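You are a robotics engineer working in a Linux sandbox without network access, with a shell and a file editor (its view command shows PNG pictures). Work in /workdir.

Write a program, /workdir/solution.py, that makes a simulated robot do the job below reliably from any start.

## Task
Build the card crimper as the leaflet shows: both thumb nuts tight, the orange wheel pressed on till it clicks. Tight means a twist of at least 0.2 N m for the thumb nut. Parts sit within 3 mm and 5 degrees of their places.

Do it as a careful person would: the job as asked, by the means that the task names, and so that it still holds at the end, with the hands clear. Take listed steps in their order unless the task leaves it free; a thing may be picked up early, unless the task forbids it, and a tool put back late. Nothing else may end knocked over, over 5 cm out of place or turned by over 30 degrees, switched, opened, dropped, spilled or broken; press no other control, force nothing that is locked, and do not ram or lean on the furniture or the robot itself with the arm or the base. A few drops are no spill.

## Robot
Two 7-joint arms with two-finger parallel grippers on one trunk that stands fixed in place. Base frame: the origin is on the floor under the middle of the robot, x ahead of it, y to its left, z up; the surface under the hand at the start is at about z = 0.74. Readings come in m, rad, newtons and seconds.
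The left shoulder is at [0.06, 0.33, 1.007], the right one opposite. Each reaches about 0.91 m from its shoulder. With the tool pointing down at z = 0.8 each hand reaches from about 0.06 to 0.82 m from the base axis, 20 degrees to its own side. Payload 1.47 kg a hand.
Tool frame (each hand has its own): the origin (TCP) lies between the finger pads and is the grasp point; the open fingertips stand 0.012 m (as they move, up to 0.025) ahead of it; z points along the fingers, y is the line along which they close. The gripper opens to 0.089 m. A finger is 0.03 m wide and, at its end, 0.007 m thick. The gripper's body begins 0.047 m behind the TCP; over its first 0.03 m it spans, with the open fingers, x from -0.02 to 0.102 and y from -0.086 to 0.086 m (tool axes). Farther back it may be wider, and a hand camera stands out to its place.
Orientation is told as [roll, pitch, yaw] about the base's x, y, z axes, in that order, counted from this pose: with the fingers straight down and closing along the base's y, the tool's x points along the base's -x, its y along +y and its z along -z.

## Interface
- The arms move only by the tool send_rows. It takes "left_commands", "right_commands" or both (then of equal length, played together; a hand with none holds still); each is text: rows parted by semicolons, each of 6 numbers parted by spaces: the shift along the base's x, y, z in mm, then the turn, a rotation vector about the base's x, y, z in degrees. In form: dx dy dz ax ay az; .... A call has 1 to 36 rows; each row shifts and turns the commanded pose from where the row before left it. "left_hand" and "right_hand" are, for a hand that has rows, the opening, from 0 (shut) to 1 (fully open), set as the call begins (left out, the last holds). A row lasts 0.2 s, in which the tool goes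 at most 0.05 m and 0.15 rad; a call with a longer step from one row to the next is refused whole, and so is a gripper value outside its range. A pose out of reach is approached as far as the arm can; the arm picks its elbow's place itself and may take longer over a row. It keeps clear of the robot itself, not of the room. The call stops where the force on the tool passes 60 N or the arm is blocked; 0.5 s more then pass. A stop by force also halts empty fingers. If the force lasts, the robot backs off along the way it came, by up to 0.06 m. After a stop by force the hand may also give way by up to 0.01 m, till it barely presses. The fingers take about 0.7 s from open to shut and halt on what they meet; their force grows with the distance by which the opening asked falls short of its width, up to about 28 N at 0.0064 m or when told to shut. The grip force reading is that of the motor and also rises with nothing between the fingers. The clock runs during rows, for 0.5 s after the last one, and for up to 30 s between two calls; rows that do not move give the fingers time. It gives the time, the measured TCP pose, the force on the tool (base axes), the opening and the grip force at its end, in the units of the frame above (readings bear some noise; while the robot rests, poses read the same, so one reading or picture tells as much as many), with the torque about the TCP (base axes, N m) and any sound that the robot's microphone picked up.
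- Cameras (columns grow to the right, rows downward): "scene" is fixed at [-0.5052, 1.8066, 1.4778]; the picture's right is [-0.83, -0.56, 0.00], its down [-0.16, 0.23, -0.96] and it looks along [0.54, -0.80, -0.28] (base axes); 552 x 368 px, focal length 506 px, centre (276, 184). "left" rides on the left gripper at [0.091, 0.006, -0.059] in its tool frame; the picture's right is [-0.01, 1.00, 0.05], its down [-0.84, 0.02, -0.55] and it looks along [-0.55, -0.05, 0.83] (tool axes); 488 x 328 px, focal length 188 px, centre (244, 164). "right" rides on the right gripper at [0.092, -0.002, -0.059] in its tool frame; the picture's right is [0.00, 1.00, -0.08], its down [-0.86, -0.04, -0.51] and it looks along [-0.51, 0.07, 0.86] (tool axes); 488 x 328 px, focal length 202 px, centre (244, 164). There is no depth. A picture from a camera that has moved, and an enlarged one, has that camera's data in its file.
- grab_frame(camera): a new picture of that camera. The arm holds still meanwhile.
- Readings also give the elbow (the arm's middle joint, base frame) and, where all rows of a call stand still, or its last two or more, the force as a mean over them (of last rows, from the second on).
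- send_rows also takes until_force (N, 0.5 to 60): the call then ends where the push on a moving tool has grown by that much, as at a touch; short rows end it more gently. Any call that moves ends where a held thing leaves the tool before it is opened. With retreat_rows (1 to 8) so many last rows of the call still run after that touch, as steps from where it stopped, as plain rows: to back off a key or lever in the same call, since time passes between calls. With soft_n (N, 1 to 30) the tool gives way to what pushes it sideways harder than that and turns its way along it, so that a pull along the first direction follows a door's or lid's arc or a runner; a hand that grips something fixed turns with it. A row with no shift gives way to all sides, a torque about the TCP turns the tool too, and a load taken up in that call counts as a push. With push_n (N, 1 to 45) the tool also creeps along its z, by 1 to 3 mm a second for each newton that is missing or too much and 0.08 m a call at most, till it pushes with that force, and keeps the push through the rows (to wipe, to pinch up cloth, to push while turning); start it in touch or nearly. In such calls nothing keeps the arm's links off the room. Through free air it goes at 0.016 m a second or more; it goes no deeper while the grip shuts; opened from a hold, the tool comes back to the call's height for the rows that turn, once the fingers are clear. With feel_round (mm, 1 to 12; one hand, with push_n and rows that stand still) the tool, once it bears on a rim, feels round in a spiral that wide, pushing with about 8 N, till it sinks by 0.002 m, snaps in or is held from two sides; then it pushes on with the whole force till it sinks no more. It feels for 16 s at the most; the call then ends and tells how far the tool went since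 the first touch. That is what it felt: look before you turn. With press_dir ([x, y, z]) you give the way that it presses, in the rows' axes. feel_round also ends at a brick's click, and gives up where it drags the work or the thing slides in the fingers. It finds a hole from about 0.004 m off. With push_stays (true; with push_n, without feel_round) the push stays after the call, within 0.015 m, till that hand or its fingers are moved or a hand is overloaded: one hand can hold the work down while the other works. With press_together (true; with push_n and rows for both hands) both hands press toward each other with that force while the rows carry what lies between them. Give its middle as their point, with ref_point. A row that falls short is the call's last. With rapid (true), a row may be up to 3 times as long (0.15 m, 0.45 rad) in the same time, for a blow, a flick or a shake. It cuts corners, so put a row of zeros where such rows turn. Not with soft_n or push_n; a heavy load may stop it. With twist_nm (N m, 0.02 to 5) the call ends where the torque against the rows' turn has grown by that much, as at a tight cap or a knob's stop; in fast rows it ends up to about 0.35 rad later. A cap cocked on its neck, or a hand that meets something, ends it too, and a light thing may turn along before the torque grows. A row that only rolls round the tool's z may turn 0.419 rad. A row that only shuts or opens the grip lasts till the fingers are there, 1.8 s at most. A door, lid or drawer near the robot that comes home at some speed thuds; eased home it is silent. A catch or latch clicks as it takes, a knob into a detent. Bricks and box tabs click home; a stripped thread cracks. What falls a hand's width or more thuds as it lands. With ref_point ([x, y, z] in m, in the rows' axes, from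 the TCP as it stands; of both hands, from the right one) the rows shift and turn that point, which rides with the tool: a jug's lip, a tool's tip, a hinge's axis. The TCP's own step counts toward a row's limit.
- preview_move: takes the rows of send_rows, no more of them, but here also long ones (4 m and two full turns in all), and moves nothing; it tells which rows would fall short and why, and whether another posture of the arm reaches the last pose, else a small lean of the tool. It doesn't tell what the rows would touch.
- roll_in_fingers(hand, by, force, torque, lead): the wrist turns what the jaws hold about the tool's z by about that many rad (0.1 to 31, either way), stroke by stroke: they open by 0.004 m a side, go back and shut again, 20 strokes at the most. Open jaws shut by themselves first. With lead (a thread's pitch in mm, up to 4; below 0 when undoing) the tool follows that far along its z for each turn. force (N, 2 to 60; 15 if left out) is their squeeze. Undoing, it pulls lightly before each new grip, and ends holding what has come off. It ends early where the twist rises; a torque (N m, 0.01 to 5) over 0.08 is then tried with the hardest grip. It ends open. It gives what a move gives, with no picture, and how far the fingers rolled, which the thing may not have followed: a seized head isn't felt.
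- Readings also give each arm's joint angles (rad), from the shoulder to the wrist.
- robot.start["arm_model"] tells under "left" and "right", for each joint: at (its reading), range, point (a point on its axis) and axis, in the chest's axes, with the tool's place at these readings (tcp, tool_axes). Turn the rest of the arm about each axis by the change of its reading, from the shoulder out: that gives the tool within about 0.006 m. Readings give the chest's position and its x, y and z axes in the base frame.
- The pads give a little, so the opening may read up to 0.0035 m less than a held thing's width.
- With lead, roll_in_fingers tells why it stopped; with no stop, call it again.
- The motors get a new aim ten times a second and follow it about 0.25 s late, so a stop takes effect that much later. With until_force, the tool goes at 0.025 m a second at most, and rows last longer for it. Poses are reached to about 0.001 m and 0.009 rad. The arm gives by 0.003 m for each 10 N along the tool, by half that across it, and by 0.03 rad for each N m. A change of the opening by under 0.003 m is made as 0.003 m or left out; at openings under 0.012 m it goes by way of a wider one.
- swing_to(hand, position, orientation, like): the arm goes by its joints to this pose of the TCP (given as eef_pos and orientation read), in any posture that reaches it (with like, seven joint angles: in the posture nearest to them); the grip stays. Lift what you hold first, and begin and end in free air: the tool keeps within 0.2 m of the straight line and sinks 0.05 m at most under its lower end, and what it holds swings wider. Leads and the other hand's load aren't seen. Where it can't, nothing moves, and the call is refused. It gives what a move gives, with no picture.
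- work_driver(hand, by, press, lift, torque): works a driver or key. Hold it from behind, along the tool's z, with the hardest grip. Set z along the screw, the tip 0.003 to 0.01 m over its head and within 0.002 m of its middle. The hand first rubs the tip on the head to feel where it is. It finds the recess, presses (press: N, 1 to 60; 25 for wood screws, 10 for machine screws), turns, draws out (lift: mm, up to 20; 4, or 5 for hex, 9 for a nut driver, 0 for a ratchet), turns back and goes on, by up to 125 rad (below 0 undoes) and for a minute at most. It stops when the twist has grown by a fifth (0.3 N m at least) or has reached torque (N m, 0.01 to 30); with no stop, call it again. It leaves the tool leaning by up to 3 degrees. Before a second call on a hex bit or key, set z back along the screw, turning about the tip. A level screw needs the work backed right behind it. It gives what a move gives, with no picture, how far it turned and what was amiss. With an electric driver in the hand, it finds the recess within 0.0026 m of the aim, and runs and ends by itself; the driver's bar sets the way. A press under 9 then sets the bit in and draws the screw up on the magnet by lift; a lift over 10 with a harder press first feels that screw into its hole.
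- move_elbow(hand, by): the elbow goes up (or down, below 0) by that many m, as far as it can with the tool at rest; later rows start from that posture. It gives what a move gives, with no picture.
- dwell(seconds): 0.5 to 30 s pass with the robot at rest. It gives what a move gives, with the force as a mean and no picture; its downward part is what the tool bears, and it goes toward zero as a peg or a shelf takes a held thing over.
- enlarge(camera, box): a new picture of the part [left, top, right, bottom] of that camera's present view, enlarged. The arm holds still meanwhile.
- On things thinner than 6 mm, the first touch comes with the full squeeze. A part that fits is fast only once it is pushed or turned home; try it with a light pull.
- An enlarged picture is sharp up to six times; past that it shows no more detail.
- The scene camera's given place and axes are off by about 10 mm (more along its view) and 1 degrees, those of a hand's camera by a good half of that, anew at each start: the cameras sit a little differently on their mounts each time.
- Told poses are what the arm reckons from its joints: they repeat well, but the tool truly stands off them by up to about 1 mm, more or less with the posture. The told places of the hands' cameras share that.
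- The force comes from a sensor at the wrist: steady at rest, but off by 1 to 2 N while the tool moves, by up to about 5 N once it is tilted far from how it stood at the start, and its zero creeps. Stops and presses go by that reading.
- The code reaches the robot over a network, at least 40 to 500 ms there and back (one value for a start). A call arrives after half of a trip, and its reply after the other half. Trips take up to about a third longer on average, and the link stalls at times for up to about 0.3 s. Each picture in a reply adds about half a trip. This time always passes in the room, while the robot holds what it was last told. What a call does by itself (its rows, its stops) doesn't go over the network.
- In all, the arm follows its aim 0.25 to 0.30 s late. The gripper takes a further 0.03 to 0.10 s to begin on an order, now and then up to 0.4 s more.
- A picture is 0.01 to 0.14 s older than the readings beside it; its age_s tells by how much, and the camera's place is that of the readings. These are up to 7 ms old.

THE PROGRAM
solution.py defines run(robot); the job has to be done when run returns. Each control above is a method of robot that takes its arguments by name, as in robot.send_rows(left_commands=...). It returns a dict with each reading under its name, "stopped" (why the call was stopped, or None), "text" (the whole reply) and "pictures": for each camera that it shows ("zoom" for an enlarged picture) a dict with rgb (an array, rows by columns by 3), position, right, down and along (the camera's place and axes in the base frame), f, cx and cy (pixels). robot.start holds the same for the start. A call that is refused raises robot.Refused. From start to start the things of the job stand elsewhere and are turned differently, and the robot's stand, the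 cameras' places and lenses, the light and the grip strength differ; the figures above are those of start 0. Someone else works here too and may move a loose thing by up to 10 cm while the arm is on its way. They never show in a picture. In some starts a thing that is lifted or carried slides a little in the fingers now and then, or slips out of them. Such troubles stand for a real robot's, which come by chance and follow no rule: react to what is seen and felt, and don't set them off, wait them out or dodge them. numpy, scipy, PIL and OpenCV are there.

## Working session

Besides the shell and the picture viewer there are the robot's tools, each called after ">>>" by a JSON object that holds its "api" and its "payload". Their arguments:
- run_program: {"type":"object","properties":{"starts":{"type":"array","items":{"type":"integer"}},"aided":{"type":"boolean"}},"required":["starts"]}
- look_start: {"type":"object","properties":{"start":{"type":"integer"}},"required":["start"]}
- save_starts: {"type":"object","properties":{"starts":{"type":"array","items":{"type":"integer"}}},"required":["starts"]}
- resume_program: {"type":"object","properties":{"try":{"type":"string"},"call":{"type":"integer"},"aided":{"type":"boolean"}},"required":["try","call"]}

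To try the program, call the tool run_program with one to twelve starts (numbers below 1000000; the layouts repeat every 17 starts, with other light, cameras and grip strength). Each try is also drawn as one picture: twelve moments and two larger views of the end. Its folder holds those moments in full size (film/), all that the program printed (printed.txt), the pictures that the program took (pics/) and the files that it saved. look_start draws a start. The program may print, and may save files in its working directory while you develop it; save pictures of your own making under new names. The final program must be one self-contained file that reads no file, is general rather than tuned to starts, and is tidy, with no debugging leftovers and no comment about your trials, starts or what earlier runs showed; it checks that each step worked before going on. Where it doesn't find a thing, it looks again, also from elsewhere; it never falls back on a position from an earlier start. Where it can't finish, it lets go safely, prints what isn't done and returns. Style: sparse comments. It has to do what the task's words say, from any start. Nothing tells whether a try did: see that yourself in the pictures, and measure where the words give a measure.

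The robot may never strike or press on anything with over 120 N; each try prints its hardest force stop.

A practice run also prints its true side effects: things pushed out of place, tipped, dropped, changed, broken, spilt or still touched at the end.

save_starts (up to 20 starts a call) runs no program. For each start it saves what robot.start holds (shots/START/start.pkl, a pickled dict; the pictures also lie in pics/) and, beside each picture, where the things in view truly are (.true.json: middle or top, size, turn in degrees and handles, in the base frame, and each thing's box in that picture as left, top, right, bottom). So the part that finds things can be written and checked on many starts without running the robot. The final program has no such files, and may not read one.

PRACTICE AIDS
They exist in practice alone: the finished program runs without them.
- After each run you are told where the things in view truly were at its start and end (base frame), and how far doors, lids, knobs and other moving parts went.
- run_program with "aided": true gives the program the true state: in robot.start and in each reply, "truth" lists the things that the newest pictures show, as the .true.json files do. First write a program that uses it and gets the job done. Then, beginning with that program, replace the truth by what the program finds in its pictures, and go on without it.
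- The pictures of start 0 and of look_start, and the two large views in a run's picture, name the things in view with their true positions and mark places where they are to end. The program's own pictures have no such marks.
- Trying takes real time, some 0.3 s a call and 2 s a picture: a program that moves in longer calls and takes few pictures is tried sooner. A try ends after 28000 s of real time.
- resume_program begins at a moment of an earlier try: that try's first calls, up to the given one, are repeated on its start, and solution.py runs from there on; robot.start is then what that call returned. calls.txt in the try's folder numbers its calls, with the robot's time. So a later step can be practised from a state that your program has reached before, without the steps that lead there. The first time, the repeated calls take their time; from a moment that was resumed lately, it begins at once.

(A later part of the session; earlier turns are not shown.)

```bash
cd /workdir && cat src/e_arm.py src/f_grasp.py t5.py src/x_log.py mk.py
```

```text
# ---------------------------------------------------------------- arms

DOWN = np.diag([-1.0, 1.0, -1.0, 1.0])
OPEN = 88.9


def upright_tool(position, yaw):
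    return shift(*position) @ turn(yaw * Z) @ DOWN


def glide(start, goal, stride, swing=8.0, eased=False):
    """Poses on the straight way from start to goal, one for each row."""
    way = between(start, goal)
    count = int(max(norm(way[:3]) / stride, norm(way[3:]) / swing)) + 1
    pace = np.r_[0.3, 0.65, np.ones(count - 1), 0.65, 0.3] if eased and count > 1 else np.ones(count)
    return [nudged(start, t * way) for t in np.cumsum(pace) / pace.sum()]


class Arm:
    def __init__(self, robot, side, readings):
        self.robot, self.side, self.readings = robot, side, readings
        self.sign = 1 if side == 'left' else -1
        model = robot.start['arm_model'][side]
        chest = shift(*np.array(readings['chest position']) * 1000)
        self.points, self.axes = apply(chest, np.array(model['point']) * 1000), unit(np.array(model['axis']))
        self.zero, self.limits = np.array(model['at']), np.array(model['range'])
        self.tcp = chest @ frame(np.array(model['tcp']) * 1000, model['tool_axes'][2], model['tool_axes'][1])
        self.offset = np.eye(4)
        self.aim = self.pose
        self.told_mount = inv(self.pose) @ camera_pose(robot.start['pictures'][side])
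        self.mount, self.hues = self.told_mount, []
        self.load, self.width, self.heard = None, 0.0, ''

    def read(self, name):
        return np.array(self.readings[f'{self.side}_{name}'], float)

    @property
    def pose(self):
        T = shift(*self.read('eef_pos') * 1000)
        T[:3, :3] = Rotation.from_euler('xyz', self.read('orientation')).as_matrix()
        return self.offset @ T @ DOWN

    @property
    def gap(self):
        return float(self.read('finger_gap')) * 1000

    @property
    def joints(self):
        return self.read('joint angles')

    def bodies(self, tool):
        """The gripper and what it holds, at this pose."""
        return gripper(tool, self.gap) + ([(self.load.shape, tool @ self.load.pose)] if self.load else [])

    def call(self, control, **arguments):
        reply = getattr(self.robot, control)(**arguments)
        self.readings.update(reply)
        self.heard += reply.get('heard') or ''
        if self.load and (self.gap < self.width - 6 or 'held thing left' in (reply['stopped'] or '')):
            self.aim = self.pose
            self.load.pose, kind, self.load = self.pose @ self.load.pose, self.load.kind, None
            raise Lost(f'the {kind} slipped out of the fingers')
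        return reply

    def chain(self, joints):
        T, points, axes = np.eye(4), [], []
        for point, axis, change in zip(self.points, self.axes, np.degrees(joints - self.zero)):
            points.append(apply(T, point))
            axes.append(T[:3, :3] @ axis)
            hinge = turn(axis * change)
            hinge[:3, 3] = point - hinge[:3, :3] @ point
            T = T @ hinge
        return T @ self.tcp, np.array(points), np.array(axes)

    def posture(self, goal):
        """Joint angles that reach the goal with the elbow up and with room at every joint, or None."""
        wrist = apply(goal, (0, 0, -240)) - self.points[0]
        if not 200 < norm(wrist) < 730:
            return None
        joints = np.array([-self.sign * np.radians(heading(wrist)), 0.2, 0, 1.7, 0, 1.25, 0])
        joints[6] = np.radians(self.sign * rotvec(goal @ inv(self.chain(joints)[0]))[2])
        for _ in range(12):
            tool, points, axes = self.chain(joints)
            miss = between(tool, goal)
            if norm(miss) < 0.5:
                joints[6] = np.radians(wrap(np.degrees(joints[6])))
                free = np.all((joints > self.limits[:, 0] + 0.2) & (joints < self.limits[:, 1] - 0.2))
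                return joints if free and joints[3] > 0.65 and joints[5] > 0.15 else None
            J = np.c_[np.cross(axes, tool[:3, 3] - points) / 300, axes].T * [1, 1, 0, 1, 1, 1, 1]
            step = J.T @ np.linalg.solve(J @ J.T + 1e-3 * np.eye(6), miss * np.repeat([1 / 300, np.pi / 180], 3))
            joints = joints + step / max(1.0, norm(step) / 0.8)
        return None

    def can_follow(self, poses):
        postures = [None if pose is None else self.posture(pose) for pose in poses]
        return all(p is not None for p in postures) and abs(np.diff(postures, axis=0)).max() < 1.5

    def outward(self, point):
        return unit((point - self.points[0]) * [1, 1, 0])

    def strain(self, tool):
        """How awkward a pose is: leaning, or with the camera turned toward the shoulder."""
        return lean(tool) + angle(tool[:3, 0], self.outward(tool[:3, 3])) / 30

    def send(self, poses, gap=None, rest=0, **options):
        """Plays the poses as rows. Returns why they were stopped, or None."""
        poses = list(poses)
        poses += [poses[-1] if poses else self.aim] * rest
        if gap is not None:
            options[f'{self.side}_hand'] = float(np.clip(gap / OPEN, 0, 1))
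        for first in range(0, len(poses), 36):
            rows = []
            for pose in poses[first:first + 36]:
                rows.append(np.round(between(self.aim, pose), 1) + 0.0)
                self.aim = nudged(self.aim, rows[-1])
            text = '; '.join(' '.join(f'{v:.1f}' for v in row) for row in rows)
            reply = self.call('send_rows', **{f'{self.side}_commands': text}, **options)
            stopped = reply['stopped'] or ('out of reach' if 'out of reach' in reply['text'] else None)
            if stopped or 'push_n' in options or 'soft_n' in options:
                self.aim = self.pose
            if stopped:
                return stopped
        return None

    def move(self, goal, stride=30.0, rest=0, gap=None):
        """A straight move through free air."""
        stopped = self.send(glide(self.aim, goal, stride, eased=True), gap, rest)
        if stopped and norm(between(self.pose, goal)) > 5:
            raise Failed(f'the {self.side} arm did not arrive: {stopped}')

    def swing(self, goal):
        """A long move, made by the joints so that the elbow stays up."""
        try:
            reply = self.call('swing_to', hand=self.side, position=((goal - self.offset)[:3, 3] / 1000).tolist(),
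                              orientation=Rotation.from_matrix((goal @ DOWN)[:3, :3]).as_euler('xyz').tolist(),
                              like=self.posture(goal).tolist())
        except self.robot.Refused as refusal:
            raise Failed(f'the {self.side} arm cannot get there: {refusal}')
        self.aim = self.pose
        if norm(between(self.pose, goal)) > 8:
            raise Failed(f'the {self.side} arm did not arrive: {reply["stopped"]}')

    def vantage(self, target, yaw, distance, lowest, slant=28.0):
        """A reachable pose from which the camera sees the target, leaning toward the shoulder if need be."""
        sight = self.mount[:3, 3] + distance * (turn(-slant * Y)[:3, 2])
        for lean, spin in itertools.product(range(0, 50, 6), (0, 15, -15, 30, -30)):
            leaning = turn(lean * np.cross(self.outward(target), Z))
            pose = shift(*target) @ leaning @ turn((yaw + spin) * Z) @ DOWN @ shift(*-sight)
            pose[2, 3] = max(pose[2, 3], lowest)
            if self.posture(pose) is not None:
                return pose
        raise Failed('no place to look from')

    def grip(self, gap, rest=4):
        return self.send([], gap, rest)

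    def relax(self):
        """Takes the load off a hand that presses on something."""
        force = self.read('contact_force')
        if norm(force) > 7:
            self.send([shift(*force * 0.15) @ self.aim])

    def roll(self, radians, lead, torque):
        """Rolls a nut in the fingers. Tells whether the torque was reached."""
        reply = self.call('roll_in_fingers', hand=self.side, by=radians, lead=lead, torque=torque)
        self.aim = self.pose
        return 'rose to the torque' in (reply['stopped'] or '')

    def look(self, points, limit=4.0):
        """A picture, enlarged round these points."""
        full = self.robot.start['pictures'][self.side]
        size = np.array(full['rgb'].shape[1::-1], float)
        local = apply(inv(self.pose @ self.mount), points)
        pixels = np.clip(local[:, :2] / np.maximum(local[:, 2:], 1) * full['f'] + [full['cx'], full['cy']], 0, size)
        extent = np.ceil(size * np.clip(((np.ptp(pixels, axis=0) + 12) / size).max(), 1 / limit, 0.94))
        corner = np.clip(np.round((pixels.min(0) + pixels.max(0) - extent) / 2), 0, size - extent)
        reply = self.robot.enlarge(camera=self.side, box=[int(v) for v in (*corner, *corner + extent)])
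        return View(reply['pictures']['zoom'], self)


# ---------------------------------------------------------------- grasps

ANY_PITCH = [a + b for a in (0, 90, 180, -90) for b in (0, 8, -8, 16, -16, 22, -22, 28, -28, 36, -36)]
# Middle, closing axis, width, how far the fingertips may reach past the middle, and the cost of choosing it.
PINCHES = {
    'cheek': [((0, 0, 68), Y, 64, (12, 5, 1), 0), ((0, 0, 68), X, 16, (12, 5), 25),
              ((0, 0, 42), Y, 64, (5, 1), 30), ((0, 0, 20), X, 16, (12,), 40)],
    'drive roller': [((0, 0, 0), Y, 27, (10, 6), 0)],
    'red roller': [((0, 0, 0), Y, 27, (10, 6), 0)],
    'block': [((0, 0, 15), X, 22.5, (6, 3, 0), 0), ((0, 0, 15), Y, 19.8, (6, 3, 0), 10)],
    'feed table': [((x, 0, 37.4), Y, 31.8, (10, 5), abs(x)) for x in (0, 14, -14)]
                  + [((30 * a, 0, 15), X, 18, (8, 3), 20) for a in SIDES] + [((0, 0, 37.4), Z, 5.7, (6,), 60)],
    'top bar': [((x, 0, 4), Y, 46, (3, 1, -1), abs(x)) for x in (0, 14, -14)],
    'nut': [((0, 0, 11.5), Y, 27.5, (6, 3, 0.5), 0)],
    'wheel': [((0, 0, 15), Y, 41.6, (6, 3, 0), 0)],
}
HALF_TURN = [np.eye(4), turn(180 * Z)]
ROLLS = [turn(a * X) for a in range(-32, 33, 8)]
SYMMETRIES = {
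    'cheek': HALF_TURN, 'block': HALF_TURN, 'feed table': HALF_TURN, 'top bar': [np.eye(4)],
    'drive roller': ROLLS, 'red roller': [a @ b for a in HALF_TURN for b in ROLLS],
    'nut': [turn(a * Z) for a in range(0, 360, 15)], 'wheel': [turn(a * Z) for a in range(0, 360, 15)],
}
TIPPED = [[np.eye(4)]] + [[turn(tilt * axis) for axis in (X, -X, Y, -Y)] for tilt in (12, 90)]
THREAD, TWIST = 1.0, 0.3


class Grasp:
    """The tool's pose in a part's frame, with the width that the fingers meet."""

    def __init__(self, pinch, scale, side, pitch, roll, bite):
        middle, axis, width, bites, cost = pinch
        self.width, self.name = width * scale, (middle, width, pitch, roll, bite)
        self.cost = cost + 2 * abs(roll) + 4 * (bites[0] - bite)
        square = frame(np.array(middle) * scale, Y if axis[2] else -Z, side * axis)
        self.tool = square @ turn(pitch * Y) @ turn(roll * X) @ shift(z=bite * scale - tip(self.width))


def grasps_at(pinches, scale, rolls=(0,)):
    return [Grasp(pinch, scale, *choice) for pinch in pinches
            for choice in itertools.product(SIDES, ANY_PITCH, rolls, pinch[3])]


def lean(tool):
    return angle(tool[:3, 2], -Z)


def leans(poses, tool):
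    return np.degrees(np.arccos(np.clip(-np.array(poses)[:, 2, :3] @ tool[:3, 2], -1, 1)))


def towed(base, pin, way):
    """Where the base ends when this pin is pulled toward the robot: it swivels a little, like a trailer."""
    goal = apply(base, pin) - way * X
    for _ in range(10):
        x, y, _ = base[:3, :3] @ pin
        base = base @ turn(np.degrees(way / 10 * y / (x * x + y * y + 80 ** 2)) * Z)
    return shift(*goal - apply(base, pin)) @ base


def snap(b):
    return dict(base=b.base.copy(),origin=b.origin,table=b.table,scale=b.scale,mounts={a.side:a.mount for a in b.arms},hues={a.side:a.hues for a in b.arms},offsets={a.side:a.offset for a in b.arms},
                built=list(b.built),loose=[(t.kind,t.pose.copy(),t.score) for t in b.loose],busy=b.busy and b.busy.side,aims={a.side:a.aim for a in b.arms})
RESUME=None
UPTO=12
VERBOSE=False
#OPTS
def restore(robot):
    import base64,zlib
    start,S=pickle.loads(zlib.decompress(base64.b64decode(RESUME))); now=robot.start; robot.start=start
    b=Builder(robot); b.left.readings.update(now)
    b.base,b.origin,b.table,b.scale,b.built=S['base'],S['origin'],S['table'],S['scale'],S['built']; b.shapes=kit_shapes(b.scale)
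    b.loose=[Thing(k,b.shapes[k],p,s) for k,p,s in S['loose']]
    for a in b.arms:
        a.mount,a.hues,a.offset,a.aim=S['mounts'][a.side],S['hues'][a.side],S['offsets'][a.side],S['aims'][a.side]
        if a.side==S['busy']: b.busy=a
    return b
def run(robot):
    robot=Logged(robot)
    try:
        if RESUME: b=restore(robot)
        else: b=Builder(robot); b.prepare()
        robot.verbose=VERBOSE
        while len(b.built)<UPTO:
            robot.state=robot.states[robot.n]=snap(b); t0=time.process_time(); robot.limit=robot.n+260
            b.next_step(); print('  cpu',time.process_time()-t0)
        robot.states[robot.n]=snap(b); print('END call',robot.n)
    except Exception: print(traceback.format_exc()[-700:])
    finally: robot.save()
import pickle, time, sys, builtins, traceback
np.set_printoptions(precision=2, suppress=True, linewidth=200)
_out=open('log.txt','w')
def print(*a):
    builtins.print(*[round(float(x),2) if isinstance(x,(float,np.floating)) else x for x in a],file=_out,flush=True)
class Logged:
    def __init__(s, robot, verbose=False):
        s.r=robot; s.start=robot.start; s.Refused=robot.Refused; s.n=0; s.log=[]; s.tag=''; s.last=dict(robot.start); s.verbose=verbose; s.state=None; s.states={}; s.limit=1e9
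    def __getattr__(s, name):
        def f(**a):
            if s.n>s.limit: raise RuntimeError('dev call limit')
            r=getattr(s.r,name)(**a); s.n+=1
            s.last.update({k:v for k,v in r.items() if k!='pictures'})
            s.log.append(dict(n=s.n,name=name,args=a,tag=s.tag,reply=r,read={k:v for k,v in s.last.items() if k not in('pictures','text','arm_model')}))
            extra=[l.replace('the force on the tool changed by as much as was asked','TOUCH').replace("; the commanded pose now lies on the row's line, as far along as the tool got",'').replace('; the commanded pose is now the measured one','').replace(' (the readings are from after the stop)','') for l in r['text'].split('\n') if not l.startswith(('left_','right_','chest','t:','taken','stops so far','truth')) and 'joints allow' not in l and 'times; it has' not in l]
            if s.verbose and name not in('enlarge','grab_frame'):
                h='left' if ('left_commands' in a or a.get('hand')=='left') else 'right'; g=lambda k:np.array(r[h+'_'+k])
                extra.insert(0,f"{(g('eef_pos')*1000).round(1)} {np.degrees(g('orientation')).round(1)} F{g('contact_force')} M{g('moment')} gap {g('finger_gap')*1000:.1f}")
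            if extra: print(f'   [{s.n}]',' | '.join(extra)[:500])
            return r
        return f
    def save(s): pickle.dump(dict(start=s.start,log=s.log,state=s.state,states=s.states),open('log.pkl','wb'))
#!/usr/bin/env python3
# usage: mk.py [RUN CALL] [NAME=VALUE ...]   builds the dev solution.py
import sys,pickle,base64,zlib,os,numpy as np
a=[x for x in sys.argv[1:] if '=' not in x]; o=[x for x in sys.argv[1:] if '=' in x]
if a:
    D=pickle.load(open(f'/workdir/runs/{a[0]}/log.pkl','rb')); st=dict(D['start'])
    st['pictures']={k:dict(v,rgb=np.zeros_like(v['rgb'])) for k,v in st['pictures'].items()}
    o.append('RESUME=%r'%base64.b64encode(zlib.compress(pickle.dumps((st,D['states'][int(a[1])])))))
open('/tmp/tail.py','w').write(open('/workdir/t5.py').read().replace('#OPTS','\n'.join(o)))
os.system('/workdir/build.sh /tmp/tail.py | grep -v -e decompress -e b64decode')
```

```bash
cd /workdir && cat src/a_geom.py src/b_parts.py
```

```text
"""Builds the card crimper. Lengths are in mm, angles in degrees, poses are 4x4 matrices."""
import itertools

import cv2
import numpy as np
from scipy import ndimage
from scipy.spatial import ConvexHull
from scipy.spatial.transform import Rotation

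norm = np.linalg.norm
X, Y, Z = np.eye(3)
FAR = 12.0


class Failed(Exception):
    """A step did not work."""


class Lost(Failed):
    """A part is not where it was thought to be."""


# ---------------------------------------------------------------- poses

def shift(x=0.0, y=0.0, z=0.0):
    T = np.eye(4)
    T[:3, 3] = x, y, z
    return T


def turn(vector):
    T = np.eye(4)
    T[:3, :3] = cv2.Rodrigues(np.radians(np.asarray(vector, float)))[0]
    return T


def rotvec(T):
    return Rotation.from_matrix(T[:3, :3]).as_rotvec(degrees=True)


def inv(T):
    return np.linalg.inv(T)


def apply(T, points):
    return np.asarray(points, float) @ T[:3, :3].T + T[:3, 3]


def unit(v):
    return v / np.maximum(norm(v, axis=-1, keepdims=True), 1e-12)


def frame(origin, z, y):
    """Pose with exactly this z axis and nearly this y axis."""
    T = shift(*origin)
    z = unit(np.asarray(z, float))
    x = unit(np.cross(y, z))
    T[:3, :3] = np.c_[x, np.cross(z, x), z]
    return T


def nudged(T, step):
    """T shifted by step[:3] and turned about its own origin by step[3:6], in the outer axes."""
    out = turn(step[3:6]) @ T
    out[:3, 3] = T[:3, 3] + step[:3]
    return out


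def between(A, B):
    return np.r_[B[:3, 3] - A[:3, 3], rotvec(B @ inv(A))]


def heading(v):
    return np.degrees(np.arctan2(v[1], v[0]))


def angle(a, b):
    return np.degrees(np.arccos(np.clip(unit(a) @ unit(b), -1, 1)))


def wrap(a):
    return (a + 180) % 360 - 180


# ---------------------------------------------------------------- shapes

class Convex:
    """Convex hull of some points, with its planes and creases."""

    def __init__(self, points):
        self.points = np.asarray(points, float)
        hull = ConvexHull(self.points)
        normals = hull.equations[:, :3]
        self.planes = hull.equations[np.unique(hull.equations.round(5) + 0.0, axis=0, return_index=True)[1]]
        self.facets = self.points[hull.simplices], normals
        creases = {}
        for i, k in itertools.product(range(len(normals)), range(3)):
            j = hull.neighbors[i, k]
            if normals[i] @ normals[j] < 0.9999:
                creases[tuple(sorted(np.delete(hull.simplices[i], k)))] = normals[i], normals[j]
        self.creases = [(self.points[a], self.points[b], *creases[a, b]) for a, b in sorted(creases)]

    def distance(self, points):
        return (points @ self.planes[:, :3].T + self.planes[:, 3]).max(-1)

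    def hides(self, points, eye, margin):
        start = points @ self.planes[:, :3].T + self.planes[:, 3] - margin
        slope = self.planes[:, :3] @ eye + self.planes[:, 3] - margin - start
        t = -start / np.where(np.abs(slope) < 1e-9, 1e-9, slope)
        first = np.where(slope < -1e-9, t, 0).max(1).clip(0, None)
        return first < np.where(slope >= -1e-9, t, 1).min(1).clip(None, 1)


def box(x, y, z):
    spans = [s if np.ndim(s) else (-s, s) for s in (x, y, z)]
    return np.array(list(itertools.product(*spans)), float)


def lathe(profile, x=0.0, y=0.0, sides=24, along_x=False):
    """Points of a turned body; the profile lists (radius, height)."""
    a = np.arange(sides) * 2 * np.pi / sides
    points = np.vstack([np.c_[x + r * np.cos(a), y + r * np.sin(a), np.full(sides, h)] for r, h in profile])
    return points[:, [2, 0, 1]] if along_x else points


class Shape:
    """A union of convex pieces, with points along its edges and over its skin."""

    def __init__(self, pieces, holes=(), scale=1.0, step=2.0):
        self.pieces = [Convex(p * scale) for p in pieces]
        rows = []
        for index, piece in enumerate(self.pieces):
            for a, b, n1, n2 in piece.creases:
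                count = max(1, int(norm(b - a) / scale / step + 0.437))
                rows += [np.r_[a + (b - a) * (k + 0.5) / count, unit(b - a), n1, n2, index] for k in range(count)]
        rows = np.array(rows)
        p, n1, n2 = rows[:, :3], rows[:, 6:9], rows[:, 9:12]
        seam = self.distance(p + 0.05 * (n1 + n2)) < 0
        for a, b in ((n1, n2), (n2, n1)):
            onward = unit(b - a * (a * b).sum(1, keepdims=True))
            seam |= self.distance(p + 0.2 * onward - 0.01 * a) < 0
        rows = list(rows[~seam])
        for x, y, z, radius, up in holes:
            for a in np.arange(16) * np.pi / 8:
                c, s = np.cos(a), np.sin(a)
                rows.append(np.r_[scale * np.array([x + radius * c, y + radius * s, z]), -s, c, 0, up * Z, up * Z, -1])
        rows = np.array(rows)
        self.edge, self.tangent, self.n1, self.n2 = (rows[:, k:k + 3] for k in (0, 3, 6, 9))
        self.owner = rows[:, 12].astype(int)
        self.sharp = ((self.n1 * self.n2).sum(1) < 0.8) | (self.owner < 0)
        self.corners = np.vstack([piece.points for piece in self.pieces])
        self.low, self.high = self.corners.min(0), self.corners.max(0)
        self.middle = (self.low + self.high) / 2
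        self.radius = norm(self.high - self.middle)
        self.skin, self.skin_normal = self.scatter(400)

    def scatter(self, count):
        triangles, normals = (np.vstack([piece.facets[k] for piece in self.pieces]) for k in (0, 1))
        area = norm(np.cross(triangles[:, 1] - triangles[:, 0], triangles[:, 2] - triangles[:, 0]), axis=1)
        chosen = np.searchsorted(np.cumsum(area), (np.arange(count) + 0.5) / count * area.sum())
        mix = np.random.default_rng(0).dirichlet(np.ones(3), count)
        points = np.einsum('ij,ijk->ik', mix, triangles[chosen])
        outer = self.distance(points + 0.1 * normals[chosen]) > 0
        return points[outer], normals[chosen][outer]

    def distance(self, points):
        return np.min([piece.distance(points) for piece in self.pieces], axis=0)

    def nearest(self, points):
        points = points[np.all((points > self.low - FAR) & (points < self.high + FAR), axis=1)]
        return self.distance(points).min() if len(points) else FAR

    def hides(self, points, eye, margin=-0.03):
        return np.any([piece.hides(points, eye, margin) for piece in self.pieces], axis=0)

    def edges_seen(self, eye):
        f1, f2 = (((eye - self.edge) * n).sum(1) > 0 for n in (self.n1, self.n2))
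        index = np.flatnonzero((f1 != f2) | (f1 & self.sharp))
        return index[~self.hides(self.edge[index], eye)]


def clearance(bodies, others):
    """The least distance, up to FAR, between two lists of (shape, pose)."""
    least = FAR
    for (a, A), (b, B) in itertools.product(bodies, others):
        if norm(apply(A, a.middle) - apply(B, b.middle)) < a.radius + b.radius + FAR:
            T = inv(A) @ B
            least = min(least, a.nearest(apply(T, b.edge)), b.nearest(apply(inv(T), a.edge)))
    return least


def corners(bodies):
    return np.vstack([apply(pose, shape.corners) for shape, pose in bodies])


# ---------------------------------------------------------------- the kit, at its middle size
# The crimper's x runs along the rollers toward the wheel, its y toward the rods, its z up from the table.

SIDES = (-1, 1)
PINS = [(55 * a, -22, 28) for a in SIDES] + [(30 * a, 53 * b, 24) for a in SIDES for b in SIDES]


def axle(radius, start, end):
    return lathe([(radius, start), (radius, end)], along_x=True)


def prong(side):
    return np.vstack([box(8, (6.4 * side, 32 * side), (0, 81)), box(8, (8.4 * side, 32 * side), (1, 84))])


ROLLER = [axle(13.5, -43, 43), axle(7.9, -46.2, 46.2), axle(5.95, -66, 66)]
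PIECES = {
    'base': [box(79.1, 74.1, (0.5, 11.7))]
            + [lathe([(2.85, 12), (2.85, 117), (2.05, 118)], 55 * a, 22) for a in SIDES]
            + [lathe([(2.85, 12), (2.85, top - 2.5), (1.6, top)], x, y, 16) for x, y, top in PINS],
    'cheek': [box(8, 6.4, (0, 23.6)), prong(-1), prong(1)],
    'drive roller': ROLLER + [axle(3.95, 0, 82)],
    'red roller': ROLLER,
    'block': [box(8.45, 6, (0, 23.5))] + [box((8.45 * a, 11.25 * a), 9.9, (3.3, 23.5)) for a in SIDES],
    'feed table': [box(43.9, 15.9, (34.6, 40.3))] + [box((21 * a, 39 * a), 15.9, (0, 34.6)) for a in SIDES],
    'top bar': [box(68, 23, (0, 8))],
    'nut': [lathe([(14, 6), (14, 17)], sides=12), lathe([(8, 0), (8, 6)], sides=16)],
    'wheel': [lathe([(21, 8), (21, 22), (18, 25)], sides=16), lathe([(11, 0), (11, 8)], sides=16)],
    'board': [box(105, 120, (0, 9))],
}
PAINT = {'top bar': 'teal', 'feed table': 'purple', 'cheek': 'cream', 'red roller': 'red', 'wheel': 'orange',
         'drive roller': 'steel', 'block': 'brass', 'nut': 'black', 'board': 'wood', 'base': 'teal'}
# Ways to lie, the usual ones first: the turn from upright, and the yaw after which the part looks the same.
ON_SIDE, ON_END = ((90, 0, 0), 360), ((0, 90, 0), 360)
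UPRIGHT, UPSIDE_DOWN, ROUND, ROUND_FLIPPED = (((a, 0, 0), period) for period in (180, 1) for a in (0, 180))
RESTS = {
    'top bar': ([((0, 0, 0), 360)], []),
    'feed table': ([UPRIGHT, ((0, 9, 0), 360), ((20, 0, 0), 360), ON_SIDE, UPSIDE_DOWN], [ON_END]),
    'cheek': ([UPRIGHT], [ON_END, ON_SIDE, UPSIDE_DOWN]),
    'red roller': ([UPRIGHT], []),
    'wheel': ([ROUND, ROUND_FLIPPED], [ON_SIDE]),
    'drive roller': ([((0, 0, 0), 360)], []),
    'block': ([UPRIGHT, ON_SIDE, ON_END, UPSIDE_DOWN], []),
    'nut': ([ROUND, ROUND_FLIPPED], [ON_SIDE]),
    'board': ([UPRIGHT], []),
}
PERCHES = {'drive roller': (0, 9, 17.5), 'red roller': (0, 9, 17.5), 'top bar': (0, 9, 21), 'board': (0,)}
HOLES = {
    'cheek': [(0, 22 * a, z, 3.25, up) for a in SIDES for z, up in ((84, 1), (0, -1))],
    'top bar': [(55 * a, 11, z, 3.2, up) for a in SIDES for z, up in ((8, 1), (0, -1))],
    'nut': [(0, 0, 17, 3.25, 1), (0, 0, 0, 3.25, -1)],
}
# The leaflet's order: each part, its place, and how deep it goes from where it first engages.
STEPS = ([('cheek', shift(55 * a, 0, 12), 106) for a in SIDES]
         + [('drive roller', shift(z=40), 62), ('red roller', shift(z=66.3), 36)]
         + [('block', shift(55 * a, 0, 72), 24) for a in SIDES]
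         + [('feed table', shift(0, 53 * a, 12), 12) for a in SIDES]
         + [('top bar', shift(0, 11, 96), 22)]
         + [('nut', shift(55 * a, 22, 104), 14) for a in SIDES]
         + [('wheel', shift(67, 0, 40) @ turn(90 * Y), 15)])


class Thing:
    def __init__(self, kind, shape, pose, score=0.0):
        self.kind, self.shape, self.pose, self.score = kind, shape, pose, score
        self.tried = []

    def __iter__(self):
        return iter((self.shape, self.pose))

    @property
    def middle(self):
        return apply(self.pose, self.shape.middle)


def kit_shapes(scale):
    return {kind: Shape(pieces, HOLES.get(kind, ()), scale, max(1.0, np.ptp(pieces[0], axis=0).max() / 50))
            for kind, pieces in PIECES.items()}


# ---------------------------------------------------------------- the gripper

def slab(x, y, z, corner):
    return np.vstack([box(x - corner, y, z), box(x, y, (z[0] + corner, z[1] - corner))])


FINGERTIP = [slab(15.8, (2, 7), (-39, 0), 1.4), slab(14.55, (0.05, 2), (-38, -0.4), 1.7), box(5.4, (7, 14.7), (-39, -8))]
PAD = Shape(FINGERTIP, step=1.0)
FINGER = Shape(FINGERTIP + [np.vstack([box(12, (4, 19), (-50, -38)), box(12, (6, 41), (-85, -62))])], step=3.0)
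PALM = Shape([np.vstack([box(20, 48, (-77, -47)), box(38, 50, (-150, -100))]), box((-57, -30), 18, (-125, -85)),
              box((80, 112), 16, (-84, -47)), np.vstack([box((90, 100), 5, (-80, -70)), box((30, 40), 5, (-135, -120))]),
              lathe([(42, -290), (42, -150)], sides=12)], step=8.0)


def tip(gap):
    """How far the fingertips stand ahead of the TCP."""
    return np.sqrt(55 ** 2 - (gap / 2 - 9) ** 2) - 31.1


def finger_poses(gap):
    return [turn(a * Z) @ shift(0, gap / 2, tip(gap)) for a in (0, 180)]


def gripper(tool, gap):
    return [(PALM, tool)] + [(FINGER, tool @ pose) for pose in finger_poses(gap)]
```

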